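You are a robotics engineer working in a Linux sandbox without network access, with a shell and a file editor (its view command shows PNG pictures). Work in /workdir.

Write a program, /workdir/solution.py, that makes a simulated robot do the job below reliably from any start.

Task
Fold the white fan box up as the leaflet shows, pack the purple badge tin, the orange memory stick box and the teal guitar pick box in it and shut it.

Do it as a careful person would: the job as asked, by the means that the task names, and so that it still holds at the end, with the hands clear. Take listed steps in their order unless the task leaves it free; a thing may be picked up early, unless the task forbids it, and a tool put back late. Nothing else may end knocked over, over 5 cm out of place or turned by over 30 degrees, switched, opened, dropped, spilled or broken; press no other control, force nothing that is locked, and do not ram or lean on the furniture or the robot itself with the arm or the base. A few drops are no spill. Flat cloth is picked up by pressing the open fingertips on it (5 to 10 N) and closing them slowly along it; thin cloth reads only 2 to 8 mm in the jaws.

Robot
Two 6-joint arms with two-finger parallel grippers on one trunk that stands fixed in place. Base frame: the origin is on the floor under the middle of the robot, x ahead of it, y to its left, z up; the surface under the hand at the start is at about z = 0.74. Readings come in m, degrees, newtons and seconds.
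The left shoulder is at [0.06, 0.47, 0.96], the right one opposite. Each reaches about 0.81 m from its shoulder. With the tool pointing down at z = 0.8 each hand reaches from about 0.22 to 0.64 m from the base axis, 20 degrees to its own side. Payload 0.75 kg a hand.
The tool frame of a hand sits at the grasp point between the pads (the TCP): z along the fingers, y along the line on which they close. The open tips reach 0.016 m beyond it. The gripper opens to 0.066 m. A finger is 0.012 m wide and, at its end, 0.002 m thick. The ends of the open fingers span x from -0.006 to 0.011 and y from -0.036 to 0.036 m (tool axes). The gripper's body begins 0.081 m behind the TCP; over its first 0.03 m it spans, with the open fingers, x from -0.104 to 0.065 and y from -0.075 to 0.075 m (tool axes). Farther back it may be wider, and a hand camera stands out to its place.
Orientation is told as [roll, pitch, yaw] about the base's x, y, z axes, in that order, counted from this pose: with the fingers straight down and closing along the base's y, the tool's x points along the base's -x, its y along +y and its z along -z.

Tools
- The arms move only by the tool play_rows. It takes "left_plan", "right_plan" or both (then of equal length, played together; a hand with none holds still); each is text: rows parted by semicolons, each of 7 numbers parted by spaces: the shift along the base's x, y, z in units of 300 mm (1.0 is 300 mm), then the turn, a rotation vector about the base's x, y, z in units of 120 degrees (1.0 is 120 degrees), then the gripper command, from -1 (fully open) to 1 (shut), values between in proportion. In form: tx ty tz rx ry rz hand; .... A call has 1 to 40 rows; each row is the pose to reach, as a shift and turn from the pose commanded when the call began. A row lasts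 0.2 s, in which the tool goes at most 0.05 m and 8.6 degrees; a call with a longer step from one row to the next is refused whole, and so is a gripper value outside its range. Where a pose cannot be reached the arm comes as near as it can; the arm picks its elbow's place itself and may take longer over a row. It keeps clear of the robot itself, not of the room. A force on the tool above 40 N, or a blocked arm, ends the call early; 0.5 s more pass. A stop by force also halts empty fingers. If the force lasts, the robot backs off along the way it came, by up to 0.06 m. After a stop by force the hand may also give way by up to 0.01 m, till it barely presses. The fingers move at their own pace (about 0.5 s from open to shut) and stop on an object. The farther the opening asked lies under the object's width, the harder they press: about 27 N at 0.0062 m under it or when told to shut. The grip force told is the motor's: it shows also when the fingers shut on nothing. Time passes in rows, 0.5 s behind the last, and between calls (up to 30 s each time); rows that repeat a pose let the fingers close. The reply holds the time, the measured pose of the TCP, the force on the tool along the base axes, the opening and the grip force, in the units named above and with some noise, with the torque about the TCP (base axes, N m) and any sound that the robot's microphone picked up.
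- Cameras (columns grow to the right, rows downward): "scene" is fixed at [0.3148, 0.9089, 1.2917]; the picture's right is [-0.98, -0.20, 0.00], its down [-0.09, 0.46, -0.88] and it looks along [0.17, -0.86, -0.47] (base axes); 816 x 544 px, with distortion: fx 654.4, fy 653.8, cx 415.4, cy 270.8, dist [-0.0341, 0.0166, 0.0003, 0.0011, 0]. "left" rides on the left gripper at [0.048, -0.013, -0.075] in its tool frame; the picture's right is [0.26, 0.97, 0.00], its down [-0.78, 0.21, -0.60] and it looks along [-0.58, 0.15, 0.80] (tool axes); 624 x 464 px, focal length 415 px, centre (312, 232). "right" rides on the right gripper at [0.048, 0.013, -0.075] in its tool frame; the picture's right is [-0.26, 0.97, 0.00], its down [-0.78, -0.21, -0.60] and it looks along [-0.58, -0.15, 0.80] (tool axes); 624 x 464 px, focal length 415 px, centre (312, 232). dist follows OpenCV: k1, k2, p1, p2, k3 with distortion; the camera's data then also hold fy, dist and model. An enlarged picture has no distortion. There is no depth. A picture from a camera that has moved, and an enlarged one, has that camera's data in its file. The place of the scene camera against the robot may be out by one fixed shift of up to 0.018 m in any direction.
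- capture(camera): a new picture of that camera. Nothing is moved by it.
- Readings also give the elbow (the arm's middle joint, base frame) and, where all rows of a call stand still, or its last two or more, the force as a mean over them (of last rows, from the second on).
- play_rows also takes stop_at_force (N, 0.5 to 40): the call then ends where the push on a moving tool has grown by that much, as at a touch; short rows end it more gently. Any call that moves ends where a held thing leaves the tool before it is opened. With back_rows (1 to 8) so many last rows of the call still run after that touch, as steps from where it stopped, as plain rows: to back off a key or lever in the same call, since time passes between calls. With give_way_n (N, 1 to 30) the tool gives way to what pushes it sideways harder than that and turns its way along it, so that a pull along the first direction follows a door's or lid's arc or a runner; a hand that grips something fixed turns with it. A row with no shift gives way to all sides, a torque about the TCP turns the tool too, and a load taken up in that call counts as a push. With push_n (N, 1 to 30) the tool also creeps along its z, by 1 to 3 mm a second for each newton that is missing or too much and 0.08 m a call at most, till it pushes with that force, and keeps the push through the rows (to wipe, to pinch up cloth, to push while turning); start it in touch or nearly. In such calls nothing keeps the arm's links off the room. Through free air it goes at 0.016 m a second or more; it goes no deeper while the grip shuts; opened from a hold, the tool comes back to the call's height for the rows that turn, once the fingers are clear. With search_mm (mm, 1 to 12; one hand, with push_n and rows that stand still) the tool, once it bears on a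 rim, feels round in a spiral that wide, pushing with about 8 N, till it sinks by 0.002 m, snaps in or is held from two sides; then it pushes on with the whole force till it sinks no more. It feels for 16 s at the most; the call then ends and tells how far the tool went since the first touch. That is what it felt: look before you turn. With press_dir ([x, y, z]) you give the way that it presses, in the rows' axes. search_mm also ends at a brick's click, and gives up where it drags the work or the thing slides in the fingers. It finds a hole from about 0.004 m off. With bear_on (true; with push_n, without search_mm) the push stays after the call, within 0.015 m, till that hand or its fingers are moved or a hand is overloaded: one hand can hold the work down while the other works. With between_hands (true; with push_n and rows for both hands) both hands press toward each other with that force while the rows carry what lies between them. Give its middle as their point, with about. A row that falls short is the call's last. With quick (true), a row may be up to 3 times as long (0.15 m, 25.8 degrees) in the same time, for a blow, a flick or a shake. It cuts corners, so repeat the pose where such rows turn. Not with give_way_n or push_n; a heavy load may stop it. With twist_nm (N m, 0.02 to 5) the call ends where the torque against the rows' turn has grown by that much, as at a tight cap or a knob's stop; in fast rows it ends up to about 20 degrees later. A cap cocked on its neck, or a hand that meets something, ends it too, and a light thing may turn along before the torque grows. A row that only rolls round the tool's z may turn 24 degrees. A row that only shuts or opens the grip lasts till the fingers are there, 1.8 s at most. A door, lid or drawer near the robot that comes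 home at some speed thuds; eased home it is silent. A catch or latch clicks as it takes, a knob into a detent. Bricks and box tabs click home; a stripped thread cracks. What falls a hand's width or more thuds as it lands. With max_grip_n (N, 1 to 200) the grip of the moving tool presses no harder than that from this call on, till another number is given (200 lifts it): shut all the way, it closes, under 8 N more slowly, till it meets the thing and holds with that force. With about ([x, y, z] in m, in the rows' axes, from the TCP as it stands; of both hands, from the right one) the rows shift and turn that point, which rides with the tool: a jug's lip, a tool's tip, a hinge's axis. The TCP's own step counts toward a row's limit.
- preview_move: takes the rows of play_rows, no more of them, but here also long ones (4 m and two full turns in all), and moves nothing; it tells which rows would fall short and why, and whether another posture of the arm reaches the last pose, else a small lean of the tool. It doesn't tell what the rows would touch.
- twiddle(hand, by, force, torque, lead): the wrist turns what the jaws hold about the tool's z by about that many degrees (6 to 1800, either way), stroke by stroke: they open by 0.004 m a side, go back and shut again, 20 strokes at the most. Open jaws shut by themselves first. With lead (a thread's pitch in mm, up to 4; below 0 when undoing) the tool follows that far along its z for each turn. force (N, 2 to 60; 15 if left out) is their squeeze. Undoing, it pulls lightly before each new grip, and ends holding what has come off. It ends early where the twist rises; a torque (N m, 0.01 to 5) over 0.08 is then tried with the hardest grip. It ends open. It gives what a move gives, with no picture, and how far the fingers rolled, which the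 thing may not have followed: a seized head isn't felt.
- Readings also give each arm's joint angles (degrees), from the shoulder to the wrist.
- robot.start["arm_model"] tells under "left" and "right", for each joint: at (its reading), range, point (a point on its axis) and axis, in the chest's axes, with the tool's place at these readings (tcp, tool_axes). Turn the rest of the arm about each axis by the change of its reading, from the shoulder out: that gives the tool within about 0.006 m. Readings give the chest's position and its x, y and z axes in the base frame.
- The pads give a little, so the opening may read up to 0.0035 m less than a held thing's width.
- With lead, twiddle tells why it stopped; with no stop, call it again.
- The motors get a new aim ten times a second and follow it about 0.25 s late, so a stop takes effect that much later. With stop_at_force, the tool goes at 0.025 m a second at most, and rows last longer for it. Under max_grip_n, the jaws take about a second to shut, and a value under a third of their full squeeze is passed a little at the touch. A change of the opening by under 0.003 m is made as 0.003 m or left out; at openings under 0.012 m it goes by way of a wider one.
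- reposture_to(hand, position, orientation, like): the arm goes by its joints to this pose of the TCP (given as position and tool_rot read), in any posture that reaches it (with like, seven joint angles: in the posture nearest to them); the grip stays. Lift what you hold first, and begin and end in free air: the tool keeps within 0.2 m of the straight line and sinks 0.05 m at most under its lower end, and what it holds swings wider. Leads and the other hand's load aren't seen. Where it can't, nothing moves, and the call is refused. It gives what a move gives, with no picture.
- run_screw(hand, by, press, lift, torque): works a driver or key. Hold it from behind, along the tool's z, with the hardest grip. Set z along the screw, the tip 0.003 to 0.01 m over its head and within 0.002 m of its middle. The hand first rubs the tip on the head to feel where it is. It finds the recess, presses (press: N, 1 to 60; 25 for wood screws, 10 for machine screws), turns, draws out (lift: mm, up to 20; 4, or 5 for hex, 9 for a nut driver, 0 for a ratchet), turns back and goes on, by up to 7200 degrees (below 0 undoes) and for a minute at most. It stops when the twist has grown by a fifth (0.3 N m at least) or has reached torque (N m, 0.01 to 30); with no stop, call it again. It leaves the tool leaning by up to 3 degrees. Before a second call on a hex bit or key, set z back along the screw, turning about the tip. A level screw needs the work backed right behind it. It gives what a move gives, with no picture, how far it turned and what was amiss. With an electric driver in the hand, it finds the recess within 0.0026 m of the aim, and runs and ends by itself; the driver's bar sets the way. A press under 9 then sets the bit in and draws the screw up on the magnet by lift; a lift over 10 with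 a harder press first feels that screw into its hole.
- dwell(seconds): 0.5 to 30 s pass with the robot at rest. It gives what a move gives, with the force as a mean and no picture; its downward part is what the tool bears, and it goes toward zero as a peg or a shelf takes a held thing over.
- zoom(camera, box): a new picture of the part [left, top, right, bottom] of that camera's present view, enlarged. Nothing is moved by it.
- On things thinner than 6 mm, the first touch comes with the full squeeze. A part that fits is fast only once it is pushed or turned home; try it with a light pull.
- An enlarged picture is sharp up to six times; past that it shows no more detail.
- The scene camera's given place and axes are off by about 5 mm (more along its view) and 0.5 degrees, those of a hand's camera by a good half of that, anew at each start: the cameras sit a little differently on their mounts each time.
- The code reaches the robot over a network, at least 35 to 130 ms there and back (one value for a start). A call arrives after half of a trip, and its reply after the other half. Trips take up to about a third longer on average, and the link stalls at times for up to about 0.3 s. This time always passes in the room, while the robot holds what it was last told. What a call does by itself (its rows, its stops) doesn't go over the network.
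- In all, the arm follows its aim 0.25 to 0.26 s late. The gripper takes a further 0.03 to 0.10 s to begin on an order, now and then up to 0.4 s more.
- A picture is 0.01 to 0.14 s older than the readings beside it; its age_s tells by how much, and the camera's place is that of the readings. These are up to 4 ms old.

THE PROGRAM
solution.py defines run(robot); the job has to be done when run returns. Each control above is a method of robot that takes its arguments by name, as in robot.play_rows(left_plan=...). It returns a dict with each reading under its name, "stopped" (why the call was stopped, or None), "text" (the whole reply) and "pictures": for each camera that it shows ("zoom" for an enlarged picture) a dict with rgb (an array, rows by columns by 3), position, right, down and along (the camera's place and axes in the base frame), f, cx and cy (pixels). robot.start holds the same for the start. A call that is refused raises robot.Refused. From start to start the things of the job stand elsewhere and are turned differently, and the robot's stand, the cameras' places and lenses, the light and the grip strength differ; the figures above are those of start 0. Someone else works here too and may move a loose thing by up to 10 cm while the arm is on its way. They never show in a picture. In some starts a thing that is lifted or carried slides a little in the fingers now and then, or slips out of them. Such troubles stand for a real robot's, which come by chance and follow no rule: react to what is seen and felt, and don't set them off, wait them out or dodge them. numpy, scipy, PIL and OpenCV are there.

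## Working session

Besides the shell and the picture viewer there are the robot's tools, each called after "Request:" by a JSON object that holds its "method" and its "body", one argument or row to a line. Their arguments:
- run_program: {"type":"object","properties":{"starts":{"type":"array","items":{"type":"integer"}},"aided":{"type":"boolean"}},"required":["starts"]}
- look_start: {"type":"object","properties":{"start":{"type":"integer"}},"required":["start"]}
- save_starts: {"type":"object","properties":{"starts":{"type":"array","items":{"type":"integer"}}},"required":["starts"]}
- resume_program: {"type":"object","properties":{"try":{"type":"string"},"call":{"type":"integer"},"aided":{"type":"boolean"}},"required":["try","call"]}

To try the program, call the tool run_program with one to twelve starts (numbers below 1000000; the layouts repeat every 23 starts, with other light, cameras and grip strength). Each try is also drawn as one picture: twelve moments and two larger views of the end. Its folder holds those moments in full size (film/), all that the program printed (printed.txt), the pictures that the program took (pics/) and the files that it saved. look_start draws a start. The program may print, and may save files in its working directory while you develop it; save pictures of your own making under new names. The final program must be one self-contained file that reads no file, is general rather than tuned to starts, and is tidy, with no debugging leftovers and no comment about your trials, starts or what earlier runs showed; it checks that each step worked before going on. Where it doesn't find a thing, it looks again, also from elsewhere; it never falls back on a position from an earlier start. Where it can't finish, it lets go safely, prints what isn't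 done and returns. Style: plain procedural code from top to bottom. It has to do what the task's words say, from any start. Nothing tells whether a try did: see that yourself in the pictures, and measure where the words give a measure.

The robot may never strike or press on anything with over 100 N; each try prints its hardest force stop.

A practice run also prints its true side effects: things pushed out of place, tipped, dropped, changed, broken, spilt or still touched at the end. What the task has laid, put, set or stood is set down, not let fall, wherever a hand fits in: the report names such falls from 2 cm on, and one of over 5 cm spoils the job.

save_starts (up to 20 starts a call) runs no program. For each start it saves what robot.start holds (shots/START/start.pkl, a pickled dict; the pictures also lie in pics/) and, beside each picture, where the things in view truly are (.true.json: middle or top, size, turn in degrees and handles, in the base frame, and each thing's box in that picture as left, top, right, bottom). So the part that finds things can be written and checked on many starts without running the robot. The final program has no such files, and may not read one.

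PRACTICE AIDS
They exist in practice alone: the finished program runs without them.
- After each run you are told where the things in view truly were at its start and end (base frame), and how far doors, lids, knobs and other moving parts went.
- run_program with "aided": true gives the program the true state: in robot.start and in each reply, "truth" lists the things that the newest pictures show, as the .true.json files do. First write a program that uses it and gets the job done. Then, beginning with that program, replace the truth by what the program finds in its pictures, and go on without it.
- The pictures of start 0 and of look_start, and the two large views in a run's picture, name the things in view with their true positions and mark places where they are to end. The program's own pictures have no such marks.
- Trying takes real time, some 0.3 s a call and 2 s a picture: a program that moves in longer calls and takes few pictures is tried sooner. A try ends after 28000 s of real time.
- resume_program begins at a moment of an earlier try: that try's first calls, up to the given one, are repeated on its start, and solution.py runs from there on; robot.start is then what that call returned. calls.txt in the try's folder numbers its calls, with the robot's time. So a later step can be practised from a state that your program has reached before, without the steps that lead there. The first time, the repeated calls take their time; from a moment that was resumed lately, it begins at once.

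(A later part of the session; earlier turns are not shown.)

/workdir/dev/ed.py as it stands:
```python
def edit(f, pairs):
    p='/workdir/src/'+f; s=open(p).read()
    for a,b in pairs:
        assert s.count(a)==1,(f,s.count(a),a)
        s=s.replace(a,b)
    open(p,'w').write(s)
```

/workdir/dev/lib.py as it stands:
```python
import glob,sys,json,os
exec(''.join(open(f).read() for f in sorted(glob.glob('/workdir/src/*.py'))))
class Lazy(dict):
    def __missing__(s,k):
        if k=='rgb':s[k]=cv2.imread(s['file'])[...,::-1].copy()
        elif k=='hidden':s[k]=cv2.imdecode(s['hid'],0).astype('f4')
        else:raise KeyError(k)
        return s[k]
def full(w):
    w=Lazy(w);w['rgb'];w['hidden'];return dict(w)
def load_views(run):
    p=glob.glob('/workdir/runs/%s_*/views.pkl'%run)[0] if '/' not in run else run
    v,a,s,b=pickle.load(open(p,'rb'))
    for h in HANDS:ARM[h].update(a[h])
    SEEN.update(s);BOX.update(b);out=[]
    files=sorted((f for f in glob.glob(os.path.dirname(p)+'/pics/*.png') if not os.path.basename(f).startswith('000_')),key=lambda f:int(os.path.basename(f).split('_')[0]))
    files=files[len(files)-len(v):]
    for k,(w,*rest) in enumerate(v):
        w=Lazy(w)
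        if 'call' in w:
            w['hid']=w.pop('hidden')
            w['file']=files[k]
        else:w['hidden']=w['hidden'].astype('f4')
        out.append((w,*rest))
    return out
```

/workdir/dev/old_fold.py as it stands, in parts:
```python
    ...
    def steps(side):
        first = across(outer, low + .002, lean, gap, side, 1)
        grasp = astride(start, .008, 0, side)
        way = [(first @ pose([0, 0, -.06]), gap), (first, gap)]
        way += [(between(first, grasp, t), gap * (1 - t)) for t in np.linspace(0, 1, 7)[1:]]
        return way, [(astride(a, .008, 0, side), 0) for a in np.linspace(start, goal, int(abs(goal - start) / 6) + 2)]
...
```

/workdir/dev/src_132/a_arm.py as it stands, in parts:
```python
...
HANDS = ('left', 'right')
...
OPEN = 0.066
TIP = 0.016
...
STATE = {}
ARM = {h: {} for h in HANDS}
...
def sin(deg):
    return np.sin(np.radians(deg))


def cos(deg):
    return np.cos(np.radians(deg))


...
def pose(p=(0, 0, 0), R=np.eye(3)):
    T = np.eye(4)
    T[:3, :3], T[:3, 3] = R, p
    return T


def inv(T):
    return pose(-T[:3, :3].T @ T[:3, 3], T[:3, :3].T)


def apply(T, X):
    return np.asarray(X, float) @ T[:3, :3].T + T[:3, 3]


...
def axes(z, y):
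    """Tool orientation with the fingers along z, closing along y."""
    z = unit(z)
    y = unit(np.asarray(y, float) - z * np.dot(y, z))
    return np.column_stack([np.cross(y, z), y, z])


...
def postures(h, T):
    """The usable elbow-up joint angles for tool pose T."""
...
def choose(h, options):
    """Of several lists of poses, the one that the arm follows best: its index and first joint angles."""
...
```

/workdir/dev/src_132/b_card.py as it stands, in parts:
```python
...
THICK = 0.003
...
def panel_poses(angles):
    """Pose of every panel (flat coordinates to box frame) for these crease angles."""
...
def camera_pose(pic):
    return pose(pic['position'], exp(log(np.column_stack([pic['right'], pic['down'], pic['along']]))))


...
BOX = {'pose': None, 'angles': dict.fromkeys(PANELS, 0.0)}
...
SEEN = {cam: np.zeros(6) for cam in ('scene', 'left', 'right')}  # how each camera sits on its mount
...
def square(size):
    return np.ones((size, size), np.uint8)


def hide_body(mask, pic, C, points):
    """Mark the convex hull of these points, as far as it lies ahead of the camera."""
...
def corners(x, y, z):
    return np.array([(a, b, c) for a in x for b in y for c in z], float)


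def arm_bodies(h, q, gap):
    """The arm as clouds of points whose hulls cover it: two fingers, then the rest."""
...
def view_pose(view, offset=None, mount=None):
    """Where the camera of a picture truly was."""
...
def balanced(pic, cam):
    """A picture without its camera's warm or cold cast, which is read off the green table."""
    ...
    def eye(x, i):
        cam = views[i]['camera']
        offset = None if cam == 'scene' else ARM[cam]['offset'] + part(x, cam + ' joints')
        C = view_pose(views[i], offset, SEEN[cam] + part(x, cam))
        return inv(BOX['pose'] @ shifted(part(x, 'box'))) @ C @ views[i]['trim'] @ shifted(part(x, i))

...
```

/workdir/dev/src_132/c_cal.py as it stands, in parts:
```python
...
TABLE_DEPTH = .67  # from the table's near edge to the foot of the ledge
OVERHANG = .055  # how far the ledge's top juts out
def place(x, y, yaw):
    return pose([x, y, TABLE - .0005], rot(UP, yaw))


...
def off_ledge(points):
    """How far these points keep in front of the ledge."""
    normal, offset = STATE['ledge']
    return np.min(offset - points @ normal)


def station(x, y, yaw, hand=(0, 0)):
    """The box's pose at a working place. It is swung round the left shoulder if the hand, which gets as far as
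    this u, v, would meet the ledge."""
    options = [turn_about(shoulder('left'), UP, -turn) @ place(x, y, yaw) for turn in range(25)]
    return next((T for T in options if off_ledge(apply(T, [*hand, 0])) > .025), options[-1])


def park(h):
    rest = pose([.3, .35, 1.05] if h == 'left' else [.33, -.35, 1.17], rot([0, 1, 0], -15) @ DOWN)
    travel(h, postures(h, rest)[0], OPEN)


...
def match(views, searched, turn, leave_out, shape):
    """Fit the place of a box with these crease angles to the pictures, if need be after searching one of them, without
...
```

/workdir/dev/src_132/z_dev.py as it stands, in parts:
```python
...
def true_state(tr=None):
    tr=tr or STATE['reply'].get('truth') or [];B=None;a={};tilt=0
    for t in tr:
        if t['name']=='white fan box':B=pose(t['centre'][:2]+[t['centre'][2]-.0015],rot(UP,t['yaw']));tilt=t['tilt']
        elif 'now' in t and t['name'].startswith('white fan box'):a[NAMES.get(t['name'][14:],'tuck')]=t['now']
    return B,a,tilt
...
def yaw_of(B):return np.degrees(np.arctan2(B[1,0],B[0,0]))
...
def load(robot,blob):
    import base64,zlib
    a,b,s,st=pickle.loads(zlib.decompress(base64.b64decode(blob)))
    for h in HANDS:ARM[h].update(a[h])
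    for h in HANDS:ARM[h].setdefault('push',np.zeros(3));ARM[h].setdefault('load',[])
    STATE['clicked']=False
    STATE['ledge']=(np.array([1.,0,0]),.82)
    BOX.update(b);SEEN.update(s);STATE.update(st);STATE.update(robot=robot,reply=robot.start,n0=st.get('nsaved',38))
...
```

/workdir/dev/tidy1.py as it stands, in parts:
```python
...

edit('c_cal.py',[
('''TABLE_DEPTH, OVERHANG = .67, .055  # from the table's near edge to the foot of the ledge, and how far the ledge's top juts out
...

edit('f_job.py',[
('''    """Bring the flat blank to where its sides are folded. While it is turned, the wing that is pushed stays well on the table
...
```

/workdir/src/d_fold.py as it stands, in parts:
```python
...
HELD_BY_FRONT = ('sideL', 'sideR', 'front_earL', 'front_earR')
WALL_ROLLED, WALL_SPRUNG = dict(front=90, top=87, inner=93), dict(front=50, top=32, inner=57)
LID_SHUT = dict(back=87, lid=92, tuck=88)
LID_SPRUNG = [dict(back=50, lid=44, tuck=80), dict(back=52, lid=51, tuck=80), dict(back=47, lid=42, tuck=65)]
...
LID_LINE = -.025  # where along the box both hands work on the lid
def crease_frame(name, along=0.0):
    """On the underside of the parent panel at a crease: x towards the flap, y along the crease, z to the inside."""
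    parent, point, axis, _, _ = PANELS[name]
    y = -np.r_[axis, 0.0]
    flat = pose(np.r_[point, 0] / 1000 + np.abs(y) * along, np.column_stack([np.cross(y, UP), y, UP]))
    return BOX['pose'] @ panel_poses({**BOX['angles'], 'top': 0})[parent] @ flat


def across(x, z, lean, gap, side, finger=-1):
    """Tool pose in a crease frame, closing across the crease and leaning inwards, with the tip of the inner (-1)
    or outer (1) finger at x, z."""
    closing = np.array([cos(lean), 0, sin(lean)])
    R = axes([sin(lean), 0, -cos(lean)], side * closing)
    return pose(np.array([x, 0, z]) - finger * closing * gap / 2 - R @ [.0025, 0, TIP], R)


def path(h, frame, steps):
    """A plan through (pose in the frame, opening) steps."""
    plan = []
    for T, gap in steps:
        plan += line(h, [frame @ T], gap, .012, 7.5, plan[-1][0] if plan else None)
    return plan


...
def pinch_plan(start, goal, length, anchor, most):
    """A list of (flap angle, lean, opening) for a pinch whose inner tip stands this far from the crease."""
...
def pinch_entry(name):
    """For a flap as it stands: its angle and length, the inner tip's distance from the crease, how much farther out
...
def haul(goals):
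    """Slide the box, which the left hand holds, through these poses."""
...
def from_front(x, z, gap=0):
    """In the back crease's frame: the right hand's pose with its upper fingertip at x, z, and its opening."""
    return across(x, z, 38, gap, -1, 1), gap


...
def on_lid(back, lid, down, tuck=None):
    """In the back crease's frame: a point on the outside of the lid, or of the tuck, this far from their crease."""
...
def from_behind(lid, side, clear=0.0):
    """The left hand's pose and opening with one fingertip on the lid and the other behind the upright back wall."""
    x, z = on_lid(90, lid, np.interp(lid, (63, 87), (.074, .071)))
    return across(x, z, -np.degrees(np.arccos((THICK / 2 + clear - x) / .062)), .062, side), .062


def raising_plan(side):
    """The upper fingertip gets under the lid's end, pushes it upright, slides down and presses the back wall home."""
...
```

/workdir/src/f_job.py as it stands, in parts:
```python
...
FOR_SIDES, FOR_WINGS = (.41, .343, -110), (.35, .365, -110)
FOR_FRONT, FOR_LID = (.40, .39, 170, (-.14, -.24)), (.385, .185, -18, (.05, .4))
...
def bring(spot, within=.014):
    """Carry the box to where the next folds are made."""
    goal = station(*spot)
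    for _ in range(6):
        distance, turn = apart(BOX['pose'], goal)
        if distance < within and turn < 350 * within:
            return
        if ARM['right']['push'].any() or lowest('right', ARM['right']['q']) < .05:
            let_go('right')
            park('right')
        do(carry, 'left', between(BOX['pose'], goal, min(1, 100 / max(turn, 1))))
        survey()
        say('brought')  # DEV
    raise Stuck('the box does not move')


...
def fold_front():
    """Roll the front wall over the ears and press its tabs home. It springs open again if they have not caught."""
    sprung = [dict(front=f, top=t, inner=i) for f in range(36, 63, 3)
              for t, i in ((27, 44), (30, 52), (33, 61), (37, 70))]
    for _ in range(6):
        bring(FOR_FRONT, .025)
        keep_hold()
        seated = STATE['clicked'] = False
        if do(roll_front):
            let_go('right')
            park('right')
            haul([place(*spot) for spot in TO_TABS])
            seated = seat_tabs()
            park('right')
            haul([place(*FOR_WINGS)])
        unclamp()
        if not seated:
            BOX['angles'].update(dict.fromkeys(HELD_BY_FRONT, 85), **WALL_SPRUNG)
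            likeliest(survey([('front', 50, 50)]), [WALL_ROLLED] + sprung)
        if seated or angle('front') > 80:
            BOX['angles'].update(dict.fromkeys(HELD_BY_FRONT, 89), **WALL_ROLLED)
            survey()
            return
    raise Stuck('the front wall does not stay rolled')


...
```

Request:
{"method": "resume_program", "body": {
  "try": "134_start98",
  "call": 694,
  "aided": true
}}

```text
start 98: the program ran to its end; ended at 1427 s after 54 calls; force stops 0; side effects: none; picture: runs/135_start98/film.png
truly, at the start (base frame, m): white fan box middle [0.448, 0.164, 0.741], turned -35.0 degrees; purple badge tin middle [0.392, -0.211, 0.758], turned -60.0 degrees; white fan box inside top [0.449, 0.166, 0.743], turned -35.0 degrees; orange memory stick box middle [0.472, -0.206, 0.757], turned -79.0 degrees; teal guitar pick box middle [0.542, -0.168, 0.757], turned -63.0 degrees; brown goods board middle [0.469, -0.197, 0.744], turned -72.0 degrees; white fan box left front ear middle [0.304, 0.149, 0.741], turned to -0.0 degrees (shut 90.0, open 0.0); white fan box left side middle [0.358, 0.227, 0.741], turned to 0.0 degrees (shut 90.0, open 0.0); white fan box front wall middle [0.395, 0.089, 0.741], turned to -0.0 degrees (shut 90.0, open 0.0); white fan box wall top middle [0.381, 0.068, 0.741], turned to -0.0 degrees (shut 90.0, open 0.0); white fan box inner wall middle [0.366, 0.047, 0.741], turned to 0.0 degrees (shut 90.0, open 0.0); white fan box left back ear middle [0.41, 0.301, 0.741], turned to 0.0 degrees (shut 90.0, open 0.0); white fan box back wall middle [0.5, 0.24, 0.741], turned to -0.0 degrees (shut 90.0, open 0.0); white fan box right front ear middle [0.484, 0.025, 0.741], turned to -0.0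 degrees (shut 90.0, open 0.0); white fan box right side middle [0.537, 0.102, 0.741], turned to 0.0 degrees (shut 90.0, open 0.0); yellow kids t-shirt middle [0.733, -0.336, 0.772], its own corners (two of the hem, then the upper outer ends) [[0.654, -0.34, 0.741], [0.726, -0.332, 0.741], [0.782, -0.434, 0.741], [0.678, -0.259, 0.741]], the middle of its top edge [0.817, -0.358, 0.745], 20% lying open
truly, at the end (base frame, m): white fan box middle [0.374, 0.173, 0.741], turned -17.0 degrees; white fan box inside top [0.374, 0.175, 0.743], turned -17.0 degrees; white fan box left lid wing middle [0.297, 0.201, 0.769], turned to 89.0 degrees (shut 90.0, open 0.0); white fan box back wall middle [0.394, 0.24, 0.764], turned to 87.2 degrees (shut 90.0, open 0.0); white fan box left side middle [0.291, 0.198, 0.764], turned to 89.2 degrees (shut 90.0, open 0.0); white fan box lid middle [0.376, 0.18, 0.786], turned to 93.1 degrees (shut 90.0, open 0.0); white fan box wall top middle [0.355, 0.11, 0.787], turned to 88.1 degrees (shut 90.0, open 0.0); white fan box left front ear middle [0.299, 0.127, 0.764], turned to 89.6 degrees (shut 90.0, open 0.0); white fan box lid flap middle [0.357, 0.118, 0.768], turned to 86.4 degrees (shut 90.0, open 0.0); white fan box inner wall middle [0.356, 0.114, 0.765], turned to 91.0 degrees (shut 90.0, open 0.0); white fan box right lid wing middle [0.453, 0.154, 0.769], turned to 93.5 degrees (shut 90.0, open 0.0); white fan box front wall middle [0.354, 0.107, 0.764], turned to 89.3 degrees (shut 90.0, open 0.0); white fan box right side middle [0.457, 0.148, 0.764], turned to 89.2 degrees (shut 90.0, open 0.0)
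truly, parts that move: white fan box left front ear turns from 90 (shut) to 0 (open) degrees: -0 at the start, -28.7 to 158 on the way, 89.6 at the end; white fan box left side turns from 90 (shut) to 0 (open) degrees: 0 at the start, 0 to 149.5 on the way, 89.2 at the end; white fan box front wall turns from 90 (shut) to 0 (open) degrees: -0 at the start, -0.1 to 90.6 on the way, 89.3 at the end; white fan box wall top turns from 90 (shut) to 0 (open) degrees: -0 at the start, -0 to 90.5 on the way, 88.1 at the end; white fan box inner wall turns from 90 (shut) to 0 (open) degrees: 0 at the start, 0 to 114.4 on the way, 91 at the end; white fan box left back ear turns from 90 (shut) to 0 (open) degrees: 0 at the start, -28.9 to 155 on the way, 89.3 at the end; white fan box back wall turns from 90 (shut) to 0 (open) degrees: -0 at the start, -0.9 to 90.6 on the way, 87.2 at the end; white fan box right front ear turns from 90 (shut) to 0 (open) degrees: -0 at the start, -29.5 to 160 on the way, 89.6 at the end
r0.65/2 steady rm12 z52.3 sh[-1 1] t1285 @[-4 0] | tip [-28 -65 50] err [-1 2 6] F [-1 -4 18] gap 6/0N
steady rm12 z48.3 sh[-1 -4] t1292 @[-4 0] | tip [-27 -70 45] err [-0 1 1] F [-0 -3 15] gap 9/3N
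r0.82/4 lifted rm20 gap 51 t1302 Lid=14 tk=53 @[-1 -2] | tip [42 88 185] err [-1 7 1] F [-7 6 3] gap 2/33N
  mt 0.68/2 0.68/3 0.05/140 sv 0.73 [125.] B=24 |pe 3 1 -0.6 TRUE F=89(96) Lid=0(6)
  lk 229 first -49 last 229 B=24 Lid=5 |pe 3 1 -0.6 TRUE F=89(96) Lid=0(5)
SAVED sL call 714
lid rm18 side 1 t1327 B=91 Lid=42 @[-3 -0] | tip [-20 36 82] err [2 8 0] F [7 4 -3] gap 62/0N
off t1332 B=91 Lid=42 @[-4 -5] | tip [-27 -77 34] err [0 -0 -2] F [-2 -8 3] gap 0/23N
lid -2.0 t1334 B=91 Lid=59 @[-5 -4] | tip [-24 23 71] err [-1 2 -2] F [-2 0 4] gap 62/0N
at tuck t1336 B=90 Lid=59 @[-5 -4] | tip [-28 -82 101] err [-1 -2 -4] F [-1 -10 0] gap 0/23N
turned t1338 B=90 Lid=61 tk=108 @[-5 -4] | tip [-27 -55 80] err [0 -1 -3] F [-1 -12 2] gap 0/23N
sq t1342 B=91 Lid=74 tk=117 @[-5 -7] | tip [-24 14 61] err [-1 -1 2] F [-2 5 3] gap 62/0N
in t1348 B=86 Lid=79 tk=100 @[-5 -6] | tip [-28 -62 55] err [-1 0 0] F [1 2 0] gap 0/23N
-7.9 t1348 B=86 Lid=79 tk=100 @[-5 -6] | tip [-22 15 61] err [0 1 2] F [-2 2 4] gap 62/0N
out t1351 B=86 Lid=80 tk=92 @[-5 -6] | tip [-22 15 61] err [0 1 2] F [-1 -0 4] gap 62/0N
down t1352 B=87 Lid=91 tk=88 @[-7 -5] | tip [-25 13 50] err [-2 1 -1] F [-6 2 4] gap 62/0N
  mt 0.60/3 0.53/9 0.59/8 0.16/28 0.11/23 0.28/22 0.04/116 0.04/102 0.06/99  lk 57 first 57 last -28 B=89 Lid=90 tk=90 |pe 7 4 -0.8 TRUE beL=89(83) F=89(96) beR=89(84)
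pressed -55 rm25 t1391 @[-7 -4] | tip [-2 -47 48] err [-3 2 0] F [-3 2 18] gap 66/0N
  mt 0.53/2 0.57/10 0.34/13 0.16/28 0.13/23 0.45/10 0.06/99 0.06/99 0.10/111  lk 39 first 35 last -28 B=89 Lid=87 tk=93 |pe 3 -6 -0.7 TRUE Lid=93(87) beL=89(83) tk=86(93)
== shut t1396 box 374 173 -17 sL=89 feL=90 beL=89 beR=89 F=89 T=88 I=91 B=87 Lid=93 wL=89 tk=86
SAVED t9 call 742
The box is folded, packed and shut.
```

```bash
cd /workdir; for f in runs/134*/log.txt runs/128*/log.txt runs/119*/log.txt runs/116*/log.txt; do echo "$f $(sed -n '/== fold_front/,$p' $f | grep -o 'F=[0-9]*([0-9]*)' | sed 's/.*(\(.*\))/\1/' | tr '\n' ' ') | $(sed -n '/^down/,$p' $f | grep -o ' mt [0-9./ ]*' | awk '{m=0;for(i=2;i<=NF;i++){split($i,a,"/");if(a[1]>m)m=a[1]};printf "%s ",m}')"; done; sed -n '/== fold_front/,$p' runs/134_start98/log.txt | grep '  mt' | cut -c1-200 | head -40
```

```text
runs/134_start121/log.txt  | 0.69 0.70 
runs/134_start144/log.txt  | 0.59 0.59 
runs/134_start167/log.txt  | 0.71 0.63 
runs/134_start98/log.txt 96 96 94 94 94  | 0.71 0.61 
runs/128_start106/log.txt  | 0.80 0.66 
runs/119_start504/log.txt  | 0.71 0.72 
runs/119_start518/log.txt  | 0.77 0.67 
runs/119_start520/log.txt  | 0.68 0.69 
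runs/119_start521/log.txt  | 0.72 0.63 
runs/119_start524/log.txt  | 0.76 0.81 
runs/119_start525/log.txt  | 0.60 0.61 
runs/119_start528/log.txt  | 0.61 0.65 
runs/119_start530/log.txt  | 0.82 0.82 
runs/119_start532/log.txt  | 0.77 0.68 
runs/116_start54/log.txt  | 0.72 0.77 
runs/116_start55/log.txt  | 0.66 0.66 
runs/116_start56/log.txt  | 0.68 0.71 
runs/116_start57/log.txt  | 0.72 0.66 
runs/116_start58/log.txt  | 0.67 0.67 
runs/116_start59/log.txt  | 0.72 0.79 
runs/116_start60/log.txt  | 0.72 0.80 
runs/116_start61/log.txt  | 
runs/116_start62/log.txt  | 0.76 0.77 
runs/116_start63/log.txt  | 0.73 0.79 
runs/116_start64/log.txt  | 0.80 0.81 
runs/116_start67/log.txt  | 0.74 0.67 
  mt 0.69/2 0.70/2 0.70/2 sv 0.77 [68.] wL=29 |pe -1 5 -0.5 TRUE I=91(93)
  mt 0.70/2 0.70/3 0.70/3 sv 0.73 [48.] wL=71 |pe -2 4 -0.1 TRUE I=91(93)
  mt 0.70/3 0.70/3 0.70/3 sv 0.66 [31.] wL=89 |pe -2 5 -0.3 TRUE I=91(93)
  mt 0.64/1 0.63/1 0.64/1 sv 0.66 [48.] wR=31 |pe -3 5 -0.7 TRUE I=91(93)
  mt 0.60/3 0.59/2 0.60/3 sv 0.61 [48.] wR=86 |pe -3 6 -1.1 TRUE I=91(93)
  mt 0.59/2 0.61/2 0.60/2 sv 0.60 [38.] wR=94 |pe -4 7 -1.2 TRUE I=91(93)
  mt 0.68/8 0.68/9 0.70/9 sv 0.70 []  |pe 4 1 -0.4
  mt 0.70/4 0.69/4 0.11/38 sv 0.73 [62.] tk=22 |pe 4 2 -0.5
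  mt 0.67/5 0.67/6 0.68/6 sv 0.73 [76.] tk=35 |pe 4 1 -0.4
  mt 0.70/7 0.70/7 0.14/40 sv 0.71 [52.] tk=37 |pe 3 2 -0.4 TRUE beR=83(86)
  mt 0.70/8 0.71/9 0.16/25 sv 0.73 [59.] tk=41 |pe 3 1 -0.5 TRUE beR=83(86)
  mt 0.71/4 0.71/5 0.72/5 sv 0.73 [63.] tk=59 |pe 4 2 -0.7 TRUE beR=83(86)
  mt 0.68/2 0.68/3 0.24/151 sv 0.72 [118.] B=24 |pe 3 0 -0.8 TRUE F=89(96) Lid=0(6)
  mt 0.40/13 0.12/7 0.07/58 0.05/137 0.06/130 LOST
  mt 0.47/3 0.43/5 0.53/33 0.07/137 0.05/145  lk 55 first -14 last 55 B=50 Lid=44 tk=65 |pe -9 -5 -0.5 TRUE tk=80(65)
  mt 0.51/3 0.01/183 0.04/162 sv 0.45 [30.] B=51 |pe -7 -2 0.1 TRUE F=89(94) tk=80(65) beL=86(82)
  mt 0.57/4 0.71/13 0.08/20 0.13/18 0.07/111  lk 47 first 17 last -27 B=89 Lid=84 tk=96 |pe 4 -4 -0.7 TRUE Lid=88(84) beL=89(82) tk=90(96) F=89(94) beR=89(84)
  mt 0.61/1 0.60/1 0.15/13 0.58/3 0.09/84  lk 29 first 29 last -29 B=89 Lid=90 tk=90 |pe 4 -4 -0.6 TRUE Lid=93(90) beL=89(82) tk=87(90) F=89(94) beR=89(84)
```

```bash
cd /workdir; cat > /tmp/pin.py <<'E'
import sys,time
exec(open('/workdir/dev/lib.py').read())
import io,contextlib
from multiprocessing import Pool
LOCK=dict(dict.fromkeys(HELD_BY_FRONT,89),**WALL_ROLLED)
orig=bent_creases
def one(run):
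    global bent_creases
    V=load_views('/workdir/runs/%s/views.pkl'%run);out=[]
    for k in range(len(V)-1):
        (w,a,P,tr),(w2,*_)=V[k],V[k+1]
        if w['camera']!='left' or w2['camera']!='scene' or a['front']<80 or not tr: continue
        B,ta,_=true_state(tr)
        if B is None: continue
        SEEN.update(w['seen']);row=[]
        for pin in (0,1):
            bent_creases=(lambda but:{k:v for k,v in orig(but).items() if k not in LOCK}) if pin else orig
            BOX.update(pose=P,angles={**a,**{n:x for n,x in ta.items() if n in('back','lid','tuck','wingL','wingR')},**(LOCK if pin else {})})
            views=[dict(full(w),slack=2),dict(full(w2),slack=5)]
            s,m,_=match(views,None,0,[],{})
            e=inv(B)@m['pose'];row+=[s,e[0,3]*1e3,e[1,3]*1e3,yaw_of(e)]
        out.append(row)
    return run,np.array(out)
if __name__=='__main__':
    runs=['134_start98','134_start121','134_start144','134_start167','128_start106','119_start520','119_start525','119_start528']
    for run,o in Pool(4).map(one,runs):
        print(run,len(o),'share %.3f %.3f'%(o[:,0].mean(),o[:,4].mean()),'min %.2f %.2f'%(o[:,0].min(),o[:,4].min()),'rms',np.sqrt((o[:,1:4]**2).mean(0)).round(1),np.sqrt((o[:,5:]**2).mean(0)).round(1)) if len(o) else print(run,'none')
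E
time timeout 500 python3 /tmp/pin.py
```

```text
134_start98 19 share 0.660 0.667 min 0.25 0.44 rms [4.4 6.4 0.6] [4.5 7.6 0.6]
134_start121 15 share 0.751 0.749 min 0.67 0.66 rms [3.1 3.6 0.8] [3.3 3.7 0.8]
134_start144 15 share 0.741 0.739 min 0.65 0.64 rms [3.6 4.2 0.7] [3.8 4.2 0.7]
134_start167 15 share 0.769 0.761 min 0.68 0.68 rms [3.  3.5 0.9] [3.1 3.6 0.9]
128_start106 14 share 0.774 0.767 min 0.70 0.70 rms [2.6 2.6 0.3] [2.7 2.6 0.3]
119_start520 none
119_start525 none
119_start528 none
real	0m39.872s
user	1m9.336s
sys	0m1.162s
```

```bash
cd /workdir; cat > /tmp/lost.py <<'E'
exec(open('/workdir/dev/lib.py').read())
LOCK=dict(dict.fromkeys(HELD_BY_FRONT,89),**WALL_ROLLED)
V=load_views('/workdir/runs/134_start121/views.pkl')
wl=[v[0] for v in V if v[0]['camera']=='left'][-1]
a,b,s,st=pickle.load(open('runs/134_start121/t8.pkl','rb'))
def mk(name,cam):
    j=json.load(open('runs/133_start121/pics/%s.json'%name));j['rgb']=cv2.imread('runs/133_start121/pics/%s.png'%name)[...,::-1].copy()
    for k in('position','right','down','along'):j[k]=np.array(j[k])
    v=dict(balanced(j,cam),camera=cam,trim=np.eye(4),slack=2 if cam=='left' else 5);mask=np.zeros(j['rgb'].shape[:2],'u1')
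    if cam=='left':
        v['mount']=wl['mount'];v['q']=postures('left',camera_pose(j)@inv(wl['mount']))
        v['q']=[q for q in v['q'] if q[4]>0][0]
        for body in arm_bodies('left',v['q']+ARM['left']['offset'],OPEN)[:2]:hide_body(mask,v,view_pose(v),body)
    black=(cv2.GaussianBlur(j['rgb'].max(2),(0,0),1)<70).astype('u1');black=cv2.morphologyEx(black,cv2.MORPH_OPEN,square(17))&cv2.dilate(mask,square(61))
    v['hidden']=cv2.dilate(mask|black,square(13)).astype('f4');return v
print(json.load(open('runs/133_start121/pics/789_left.json')).keys())
for n,P in (((789,790),place(.383,.184,-18)),((812,813),place(.37,.155,-16)),((815,816),place(.37,.155,-16)),((819,820),place(.37,.155,-16))):
    views=[mk('%d_left'%n[0],'left'),mk('%d_zoom'%n[1],'scene')]
    for shape in [LID_SHUT]+LID_SPRUNG:
        BOX.update(pose=P,angles={**b['angles'],**LOCK})
        ms=[match(views,i,45,['back'],shape) for i in (None,0,1)]
        print(n,list(shape.values()),*['%.2f (%.0f %.0f %.0f)'%(m[0],*m[1]['pose'][:2,3]*1000,yaw_of(m[1]['pose'])) for m in ms])
E
time timeout 500 python3 /tmp/lost.py
```

```text
dict_keys(['position', 'right', 'down', 'along', 'f', 'cx', 'cy', 'age_s'])
(789, 790) [87, 92, 88] 0.40 (379 179 -16) 0.10 (387 172 -9) 0.12 (226 161 -3)
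(789, 790) [50, 44, 80] 0.46 (381 171 -16) 0.06 (328 183 -47) 0.11 (384 219 -12)
(789, 790) [52, 51, 80] 0.47 (381 173 -16) 0.07 (339 189 -45) 0.10 (387 218 -12)
(789, 790) [47, 42, 65] 0.45 (381 171 -16) 0.09 (353 167 -33) 0.63 (373 157 -16)
(812, 813) [87, 92, 88] 0.37 (360 149 -9) 0.06 (429 194 -53) 0.03 (234 110 -53)
(812, 813) [50, 44, 80] 0.33 (360 150 -9) 0.46 (356 132 -7) 0.11 (255 137 10)
(812, 813) [52, 51, 80] 0.54 (360 148 -8) 0.62 (359 147 -7) 0.07 (252 121 11)
(812, 813) [47, 42, 65] 0.22 (361 152 -10) 0.08 (249 139 -36) 0.07 (259 132 11)
(815, 816) [87, 92, 88] 0.19 (363 152 -11) 0.11 (437 178 -54) 0.04 (223 127 -57)
(815, 816) [50, 44, 80] 0.17 (363 152 -12) 0.45 (357 132 -7) 0.06 (253 126 33)
(815, 816) [52, 51, 80] 0.20 (363 151 -11) 0.62 (359 147 -7) 0.05 (238 104 27)
(815, 816) [47, 42, 65] 0.16 (363 153 -12) 0.38 (355 121 -8) 0.05 (229 119 22)
(819, 820) [87, 92, 88] 0.14 (364 156 -13) 0.02 (505 278 -36) 0.04 (227 123 -57)
(819, 820) [50, 44, 80] 0.19 (365 155 -13) 0.39 (357 134 -7) 0.12 (239 130 15)
(819, 820) [52, 51, 80] 0.20 (365 155 -13) 0.64 (360 149 -7) 0.09 (245 139 22)
(819, 820) [47, 42, 65] 0.20 (365 155 -13) 0.04 (184 95 -55) 0.08 (232 134 22)
real	0m40.027s
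user	1m1.065s
sys	0m1.069s
```

```bash
cd /workdir; cat > /tmp/room.py <<'E'
exec(open('/workdir/dev/lib.py').read())
a,b,s,st=pickle.load(open('runs/134_start121/t8.pkl','rb'))
for h in HANDS:ARM[h].update(a[h])
BOX.update(b);STATE.update(st)
def R(h,opts):
    try:choose(h,opts);return '%.0f'%STATE['room']
    except Stuck:return 'X'
for x,y in ((.385,.185),(.395,.185),(.405,.185),(.415,.185),(.405,.175),(.415,.17)):
    BOX['pose']=place(x,y,-18);BOX['angles'].update(back=0,lid=0,tuck=60)
    way=[from_front(-.1335,z,.008) for z in (.1,.058,.053,.047)];fr=crease_frame('back',LID_LINE)
    r1=R('right',[[fr@T for T,_ in way]])
    r1b=R('right',[[fr@from_front(*p)[0] for p in [(-.163,.06),(-.16,.037),on_lid(90,63,.023,60),on_lid(90,63,.023,108),on_lid(90,79,.016,102),(-.16,.1)]]])
    start=np.array([0,0,60]);raised=np.array([62,26,47])
    def at(angles,side,up=0.0):
        tuck=BOX['pose']@panel_poses({**BOX['angles'],**dict(zip(('back','lid','tuck'),angles))})['tuck']
        return tuck@pose([.04,.262+up,THICK/2],axes([0,-1,0],[0,0,side]))@pose([-.0025,0,-TIP])
    r2=R('left',[[at(start,side,.04)]+[at(k,side) for k in np.linspace(start,raised,8)] for side in (1,-1)])
    BOX['angles'].update(back=24,lid=4)
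    r3=R('left',[[fr@T for T,_ in raising_plan(side)+[from_behind(90,side)]] for side in (1,-1)])
    BOX['angles'].update(back=0,lid=0,tuck=20)
    def pin(name,goal,along,most):
        start,length,anchor,wide,height=pinch_entry(name);steps=pinch_plan(start,goal,length,anchor,most);first,(_,lean,last)=steps[0][1],steps[-1]
        return R('left',[[crease_frame(name,along)@across(wide-anchor,z,k,g,side) for z,k,g in ((height,first,OPEN),(0,first,OPEN),(0,lean,last))] for side in (1,-1)])
    print(x,y,'steady',r1,'guide',r1b,'lift',r2,'raise',r3,'tuck',pin('tuck',104,0,34))
for x in (.35,.36,.37,.38,.39):
    BOX['pose']=place(x,.365,-110);BOX['angles'].update(back=0,lid=0,tuck=0,wingL=30,wingR=30)
    print(x,'wings',pin('wingL',170,.18,38),pin('wingR',170,.18,38))
E
python3 /tmp/room.py; cat src/e_goods.py | sed -n '/^def plan_packing/,/^def take/p'
```

```text
0.385 0.185 steady 13 guide 10 lift 21 raise 17 tuck 25
0.395 0.185 steady 13 guide 11 lift 19 raise 16 tuck 25
0.405 0.185 steady 12 guide 11 lift 18 raise 15 tuck 25
0.415 0.185 steady 11 guide 10 lift 16 raise 13 tuck 25
0.405 0.175 steady 13 guide 11 lift 18 raise 15 tuck 25
0.415 0.17 steady 13 guide 11 lift 16 raise 14 tuck 24
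0.35 wings 14 14
0.36 wings 13 13
0.37 wings 11 11
0.38 wings 10 9
0.39 wings 8 7
def plan_packing(name, T, beside):
    """The left hand's grasp of a good and the tool pose, in the box frame, in which it sets it down; or None."""
    u, v, closing, turns = SLOTS[name]
    room, turn = easiest('left', {turn: T @ grasp(turn, 0) for turn in turns if has_room(name, grasp(turn, 0), beside)})
    slots = {spin: pose([u, v, THICK]) @ grasp(spin, 0) for spin in (closing, closing + 180)}
    _, spin = easiest('left', {spin: BOX['pose'] @ S for spin, S in slots.items()})
    return (grasp(turn, 0), slots[spin]) if room > 3 else None


def free_spot():
    """A bare spot of the table that both hands reach."""
    make_way('left')
    view = overview('left', np.array([.34, .09, TABLE]), .33)
    bare = np.pad(colours(view)['table'] & (view['hidden'] == 0), 1)
    disc = np.array([(r * cos(a), r * sin(a), 0) for r in (.012, .028, .046) for a in range(0, 360, 12)])
    spots = [np.array([x, y, TABLE]) for x in np.arange(.3, .41, .02) for y in np.arange(0, .2, .015)]
    for spot in sorted(spots, key=lambda p: np.linalg.norm(p - shoulder('right'))):
        px, _ = project(view, view_pose(view), spot + disc)
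        px = np.clip(px + 1.5, 0, np.array(bare.shape[::-1]) - 1).astype(int)
        if np.hypot(*(spot - shoulder('left'))[:2]) < .53 and bare[px[:, 1], px[:, 0]].mean() > .97:
            return spot
    raise Stuck('there is no bare spot between the hands')


def plan_relay(name, T, beside, spot):
    """The hand and grasp that take a good from where it lies and the tool pose that sets it on this spot; or None."""
    length, width, _ = GOODS[name]
    turns = range(0, 360, 30 if length == width else 90 if length < .055 else 180)
    for sway, steepest in ((0, 25), (0, 33), (8, 33), (15, 33), (15, 41)):
        rated = []
        for h in HANDS:
            for tilt in (t for t in (0, 15, -15, 25, -25, 33, -33, 41, -41) if abs(t) <= steepest):
                goals = {spin: pose(spot) @ grasp(spin, tilt) for spin in range(0, 360, 20)}
                grasps = [grasp(turn, tilt, s) for turn in turns for s in {sway, -sway}]
                here, best = easiest(h, {i: T @ G for i, G in enumerate(grasps) if has_room(name, G, beside)})
                there, spin = easiest(h, goals)
                if min(here, there) > 2:
                    rated.append((min(here, there) - abs(tilt), h, grasps[best], goals[spin]))
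        if rated:
            return max(rated, key=lambda r: r[0])[1:]
    return None


def take(h, name, T, G):
```

```bash
cd /workdir; python3 - <<'E'
import sys; sys.path.insert(0,'/workdir/dev')
from ed import edit
edit('c_cal.py',[
("""    this u, v, would meet the ledge.\"\"\"
""","""    this u, v, would meet the ledge, and shifted a little if its floor would jut out over the table's near edge.\"\"\"
"""),
("""    return next((T for T in options if off_ledge(apply(T, [*hand, 0])) > .025), options[-1])
""","""    T = next((T for T in options if off_ledge(apply(T, [*hand, 0])) > .025), options[-1])
    juts = max(map(off_ledge, apply(T, corners((-.087, .087), (-.07, .07), (0,))))) + OVERHANG - TABLE_DEPTH
    return pose(STATE['ledge'][0] * np.clip(juts, 0, .02)) @ T
"""),
])
edit('f_job.py',[
("haul([place(*FOR_WINGS)])","haul([station(*FOR_WINGS)])"),
("""    park('right')
    lying = [""","""    park('right')
    BOX['angles'].update(dict.fromkeys(HELD_BY_FRONT, 89), **WALL_ROLLED)
    lying = ["""),
])
E
python3 - <<'E'
exec(open('/workdir/dev/lib.py').read())
a,b,s,st=pickle.load(open('/workdir/runs/134_start121/t8.pkl','rb'))
for h in HANDS:ARM[h].update(a[h])
for tw,far in ((0,.84),(0,.91),(0,.93),(0,.95),(0,.97),(45,.85)):
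    STATE['ledge']=np.array([cos(tw),sin(tw),0]),far-OVERHANG
    print(tw,far,*[(station(*p)[:2,3].round(3),round(yaw_of(station(*p)))) for p in (FOR_FRONT,FOR_WINGS,FOR_LID)])
E
python3 dev/build.py dev/m1.py; python3 -c "print([(s,s%23) for s in (112,114,115,116,117,119,122,124,152,159,190,213)])"
```

```text
0 0.84 (array([0.4 , 0.39]), 170) (array([0.35, 0.36]), -110) (array([0.39, 0.18]), -18)
0 0.91 (array([0.4 , 0.39]), 170) (array([0.35, 0.36]), -110) (array([0.39, 0.18]), -18)
0 0.93 (array([0.4 , 0.39]), 170) (array([0.36, 0.36]), -110) (array([0.39, 0.18]), -18)
0 0.95 (array([0.4 , 0.39]), 170) (array([0.37, 0.36]), -110) (array([0.39, 0.18]), -18)
0 0.97 (array([0.4 , 0.39]), 170) (array([0.37, 0.36]), -110) (array([0.4 , 0.18]), -18)
45 0.85 (array([0.38, 0.32]), 158) (array([0.35, 0.36]), -110) (array([0.37, 0.17]), -21)
[(112, 20), (114, 22), (115, 0), (116, 1), (117, 2), (119, 4), (122, 7), (124, 9), (152, 14), (159, 21), (190, 6), (213, 6)]
```

Request:
{"method": "run_program", "body": {
  "starts": [112,114,115,116,117,119,122,124,152,159,190,213],
  "aided": true
}}

```text
start 112: the program ran to its end; ended at 1467 s after 859 calls; force stops 8, the hardest at 47 N; side effects: none; picture: runs/136_start112/film.png
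truly, at the start (base frame, m): white fan box middle [0.386, 0.081, 0.741], turned 6.0 degrees; purple badge tin middle [0.352, -0.321, 0.758], turned 16.0 degrees; white fan box inside top [0.386, 0.082, 0.743], turned 6.0 degrees; orange memory stick box middle [0.367, -0.242, 0.757], turned -3.0 degrees; teal guitar pick box middle [0.347, -0.165, 0.757], turned 13.0 degrees; brown goods board middle [0.357, -0.243, 0.744], turned 4.0 degrees; white fan box inner wall middle [0.402, -0.062, 0.741], turned to 0.0 degrees (shut 90.0, open 0.0); yellow kids t-shirt middle [0.633, -0.386, 0.772], its own corners (two of the hem, then the upper outer ends) [[0.554, -0.39, 0.741], [0.626, -0.382, 0.741], [0.682, -0.484, 0.741], [0.578, -0.309, 0.741]], the middle of its top edge [0.717, -0.408, 0.745], 20% lying open; white fan box left side middle [0.277, 0.068, 0.741], turned to 0.0 degrees (shut 90.0, open 0.0); white fan box left front ear middle [0.288, -0.025, 0.741], turned to -0.0 degrees (shut 90.0, open 0.0); white fan box wall top middle [0.399, -0.036, 0.741], turned to -0.0 degrees (shut 90.0, open 0.0); white fan box front wall middle [0.396, -0.011, 0.741], turned to -0.0 degrees (shut 90.0, open 0.0); white fan box left back ear middle [0.267, 0.159, 0.741], turned to 0.0 degrees (shut 90.0, open 0.0); white fan box back wall middle [0.375, 0.172, 0.741], turned to -0.0 degrees (shut 90.0, open 0.0); white fan box right front ear middle [0.505, -0.001, 0.741], turned to -0.0 degrees (shut 90.0, open 0.0); white fan box right side middle [0.494, 0.093, 0.741], turned to 0.0 degrees (shut 90.0, open 0.0)
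truly, at the end (base frame, m): white fan box middle [0.385, 0.181, 0.741], turned -18.0 degrees; white fan box inside top [0.385, 0.182, 0.743], turned -18.0 degrees; white fan box left back ear middle [0.347, 0.263, 0.764], turned to 89.3 degrees (shut 90.0, open 0.0); white fan box left lid wing middle [0.31, 0.21, 0.769], turned to 94.3 degrees (shut 90.0, open 0.0); white fan box left side middle [0.302, 0.208, 0.764], turned to 89.2 degrees (shut 90.0, open 0.0); white fan box back wall middle [0.407, 0.248, 0.764], turned to 87.2 degrees (shut 90.0, open 0.0); white fan box lid middle [0.387, 0.188, 0.786], turned to 93.0 degrees (shut 90.0, open 0.0); white fan box wall top middle [0.365, 0.118, 0.787], turned to 87.3 degrees (shut 90.0, open 0.0); white fan box lid flap middle [0.367, 0.126, 0.768], turned to 86.6 degrees (shut 90.0, open 0.0); white fan box inner wall middle [0.366, 0.122, 0.765], turned to 91.8 degrees (shut 90.0, open 0.0); white fan box front wall middle [0.363, 0.115, 0.764], turned to 89.3 degrees (shut 90.0, open 0.0); white fan box right lid wing middle [0.463, 0.16, 0.769], turned to 95.0 degrees (shut 90.0, open 0.0); white fan box right side middle [0.468, 0.154, 0.764], turned to 89.2 degrees (shut 90.0, open 0.0); brown goods board middle [0.357, -0.243, 0.744], turned 4.0 degrees
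truly, parts that move: white fan box inner wall turns from 90 (shut) to 0 (open) degrees: 0 at the start, 0 to 121.4 on the way, 91.8 at the end; white fan box left side turns from 90 (shut) to 0 (open) degrees: 0 at the start, 0 to 149.9 on the way, 89.2 at the end; white fan box left front ear turns from 90 (shut) to 0 (open) degrees: -0 at the start, -30.2 to 154.7 on the way, 89.6 at the end; white fan box wall top turns from 90 (shut) to 0 (open) degrees: -0 at the start, -0 to 89.4 on the way, 87.3 at the end; white fan box front wall turns from 90 (shut) to 0 (open) degrees: -0 at the start, -0.1 to 90.8 on the way, 89.3 at the end; white fan box left back ear turns from 90 (shut) to 0 (open) degrees: 0 at the start, -30.4 to 154.3 on the way, 89.3 at the end; white fan box back wall turns from 90 (shut) to 0 (open) degrees: -0 at the start, -0.9 to 90.6 on the way, 87.2 at the end; white fan box right front ear turns from 90 (shut) to 0 (open) degrees: -0 at the start, -33.1 to 157 on the way, 89.6 at the end
The box is folded, packed and shut.

start 114: the program ran to its end; ended at 1205 s after 724 calls; force stops 3, the hardest at 48 N; side effects: none; picture: runs/136_start114/film.png
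truly, at the start (base frame, m): white fan box middle [0.347, 0.109, 0.741], turned -84.0 degrees; purple badge tin middle [0.35, -0.123, 0.758], turned -177.0 degrees; white fan box inside top [0.348, 0.109, 0.743], turned -84.0 degrees; orange memory stick box middle [0.319, -0.197, 0.757], turned 164.0 degrees; teal guitar pick box middle [0.322, -0.277, 0.757], turned -180.0 degrees; brown goods board middle [0.329, -0.199, 0.744], turned 171.0 degrees; white fan box right side middle [0.359, 0.001, 0.741], turned to 0.0 degrees (shut 90.0, open 0.0); white fan box right front ear middle [0.265, -0.01, 0.741], turned to -0.0 degrees (shut 90.0, open 0.0); white fan box front wall middle [0.255, 0.099, 0.741], turned to -0.0 degrees (shut 90.0, open 0.0); white fan box right back ear middle [0.449, 0.011, 0.741], turned to 0.0 degrees (shut 90.0, open 0.0); white fan box back wall middle [0.438, 0.12, 0.741], turned to -0.0 degrees (shut 90.0, open 0.0); white fan box wall top middle [0.23, 0.096, 0.741], turned to -0.0 degrees (shut 90.0, open 0.0); white fan box inner wall middle [0.204, 0.093, 0.741], turned to -0.0 degrees (shut 90.0, open 0.0); white fan box left side middle [0.334, 0.218, 0.741], turned to 0.0 degrees (shut 90.0, open 0.0); white fan box right lid wing middle [0.538, 0.031, 0.741], turned to 0.0 degrees (shut 90.0, open 0.0); white fan box left front ear middle [0.241, 0.207, 0.741], turned to -0.0 degrees (shut 90.0, open 0.0)
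truly, at the end (base frame, m): white fan box middle [0.377, 0.18, 0.741], turned -19.0 degrees; white fan box inside top [0.378, 0.182, 0.743], turned -19.0 degrees; white fan box left back ear middle [0.341, 0.263, 0.764], turned to 89.3 degrees (shut 90.0, open 0.0); white fan box left lid wing middle [0.303, 0.211, 0.77], turned to 95.1 degrees (shut 90.0, open 0.0); white fan box left side middle [0.295, 0.209, 0.764], turned to 89.2 degrees (shut 90.0, open 0.0); white fan box lid middle [0.379, 0.187, 0.786], turned to 92.8 degrees (shut 90.0, open 0.0); white fan box back wall middle [0.4, 0.246, 0.764], turned to 87.2 degrees (shut 90.0, open 0.0); white fan box left front ear middle [0.3, 0.137, 0.764], turned to 89.6 degrees (shut 90.0, open 0.0); white fan box wall top middle [0.355, 0.118, 0.787], turned to 86.2 degrees (shut 90.0, open 0.0); white fan box lid flap middle [0.358, 0.126, 0.768], turned to 86.7 degrees (shut 90.0, open 0.0); white fan box inner wall middle [0.356, 0.122, 0.765], turned to 92.9 degrees (shut 90.0, open 0.0); white fan box front wall middle [0.354, 0.115, 0.764], turned to 89.4 degrees (shut 90.0, open 0.0); white fan box right lid wing middle [0.455, 0.157, 0.77], turned to 92.1 degrees (shut 90.0, open 0.0); white fan box right side middle [0.459, 0.151, 0.764], turned to 89.2 degrees (shut 90.0, open 0.0)
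truly, parts that move: white fan box right side turns from 90 (shut) to 0 (open) degrees: 0 at the start, 0 to 149.8 on the way, 89.2 at the end; white fan box right front ear turns from 90 (shut) to 0 (open) degrees: -0 at the start, -29.6 to 157.1 on the way, 89.6 at the end; white fan box front wall turns from 90 (shut) to 0 (open) degrees: -0 at the start, -0.1 to 92 on the way, 89.4 at the end; white fan box right back ear turns from 90 (shut) to 0 (open) degrees: 0 at the start, -29.8 to 156.9 on the way, 89.3 at the end; white fan box back wall turns from 90 (shut) to 0 (open) degrees: -0 at the start, -1 to 90.6 on the way, 87.2 at the end; white fan box wall top turns from 90 (shut) to 0 (open) degrees: -0 at the start, -0 to 88.9 on the way, 86.2 at the end; white fan box inner wall turns from 90 (shut) to 0 (open) degrees: -0 at the start, -0 to 121.8 on the way, 92.9 at the end; white fan box left side turns from 90 (shut) to 0 (open) degrees: 0 at the start, 0 to 151.1 on the way, 89.2 at the end
The box is folded, packed and shut.

start 115: the program ran to its end; ended at 1262 s after 723 calls; force stops 1, the hardest at 40 N; side effects: none; picture: runs/136_start115/film.png
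truly, at the start (base frame, m): white fan box middle [0.459, 0.238, 0.741], turned -75.0 degrees; purple badge tin middle [0.434, -0.022, 0.758], turned -180.0 degrees; white fan box inside top [0.46, 0.238, 0.743], turned -75.0 degrees; orange memory stick box middle [0.399, -0.094, 0.757], turned 161.0 degrees; teal guitar pick box middle [0.397, -0.174, 0.757], turned 177.0 degrees; white fan box inner wall middle [0.32, 0.201, 0.741], turned to 0.0 degrees (shut 90.0, open 0.0); white fan box right front ear middle [0.395, 0.108, 0.741], turned to -0.0 degrees (shut 90.0, open 0.0); white fan box wall top middle [0.345, 0.208, 0.741], turned to -0.0 degrees (shut 90.0, open 0.0); white fan box front wall middle [0.37, 0.214, 0.741], turned to -0.0 degrees (shut 90.0, open 0.0); brown goods board middle [0.408, -0.096, 0.744], turned 168.0 degrees; white fan box right side middle [0.486, 0.132, 0.741], turned to 0.0 degrees (shut 90.0, open 0.0); white fan box left front ear middle [0.34, 0.319, 0.741], turned to -0.0 degrees (shut 90.0, open 0.0); white fan box left side middle [0.431, 0.343, 0.741], turned to 0.0 degrees (shut 90.0, open 0.0); white fan box right back ear middle [0.574, 0.156, 0.741], turned to 0.0 degrees (shut 90.0, open 0.0); white fan box back wall middle [0.547, 0.261, 0.741], turned to -0.0 degrees (shut 90.0, open 0.0); white fan box left back ear middle [0.519, 0.366, 0.741], turned to 0.0 degrees (shut 90.0, open 0.0)
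truly, at the end (base frame, m): white fan box middle [0.382, 0.184, 0.741], turned -18.0 degrees; white fan box inside top [0.383, 0.185, 0.743], turned -18.0 degrees; white fan box left lid wing middle [0.306, 0.214, 0.769], turned to 89.9 degrees (shut 90.0, open 0.0); white fan box left side middle [0.3, 0.211, 0.764], turned to 89.2 degrees (shut 90.0, open 0.0); white fan box lid middle [0.385, 0.191, 0.786], turned to 93.0 degrees (shut 90.0, open 0.0); white fan box back wall middle [0.405, 0.25, 0.764], turned to 87.2 degrees (shut 90.0, open 0.0); white fan box left front ear middle [0.306, 0.14, 0.764], turned to 89.6 degrees (shut 90.0, open 0.0); white fan box wall top middle [0.362, 0.121, 0.787], turned to 87.1 degrees (shut 90.0, open 0.0); white fan box lid flap middle [0.364, 0.129, 0.768], turned to 85.4 degrees (shut 90.0, open 0.0); white fan box inner wall middle [0.363, 0.124, 0.765], turned to 93.1 degrees (shut 90.0, open 0.0); white fan box front wall middle [0.361, 0.118, 0.764], turned to 89.4 degrees (shut 90.0, open 0.0); white fan box right lid wing middle [0.461, 0.162, 0.769], turned to 91.6 degrees (shut 90.0, open 0.0); white fan box right side middle [0.465, 0.157, 0.764], turned to 89.2 degrees (shut 90.0, open 0.0)
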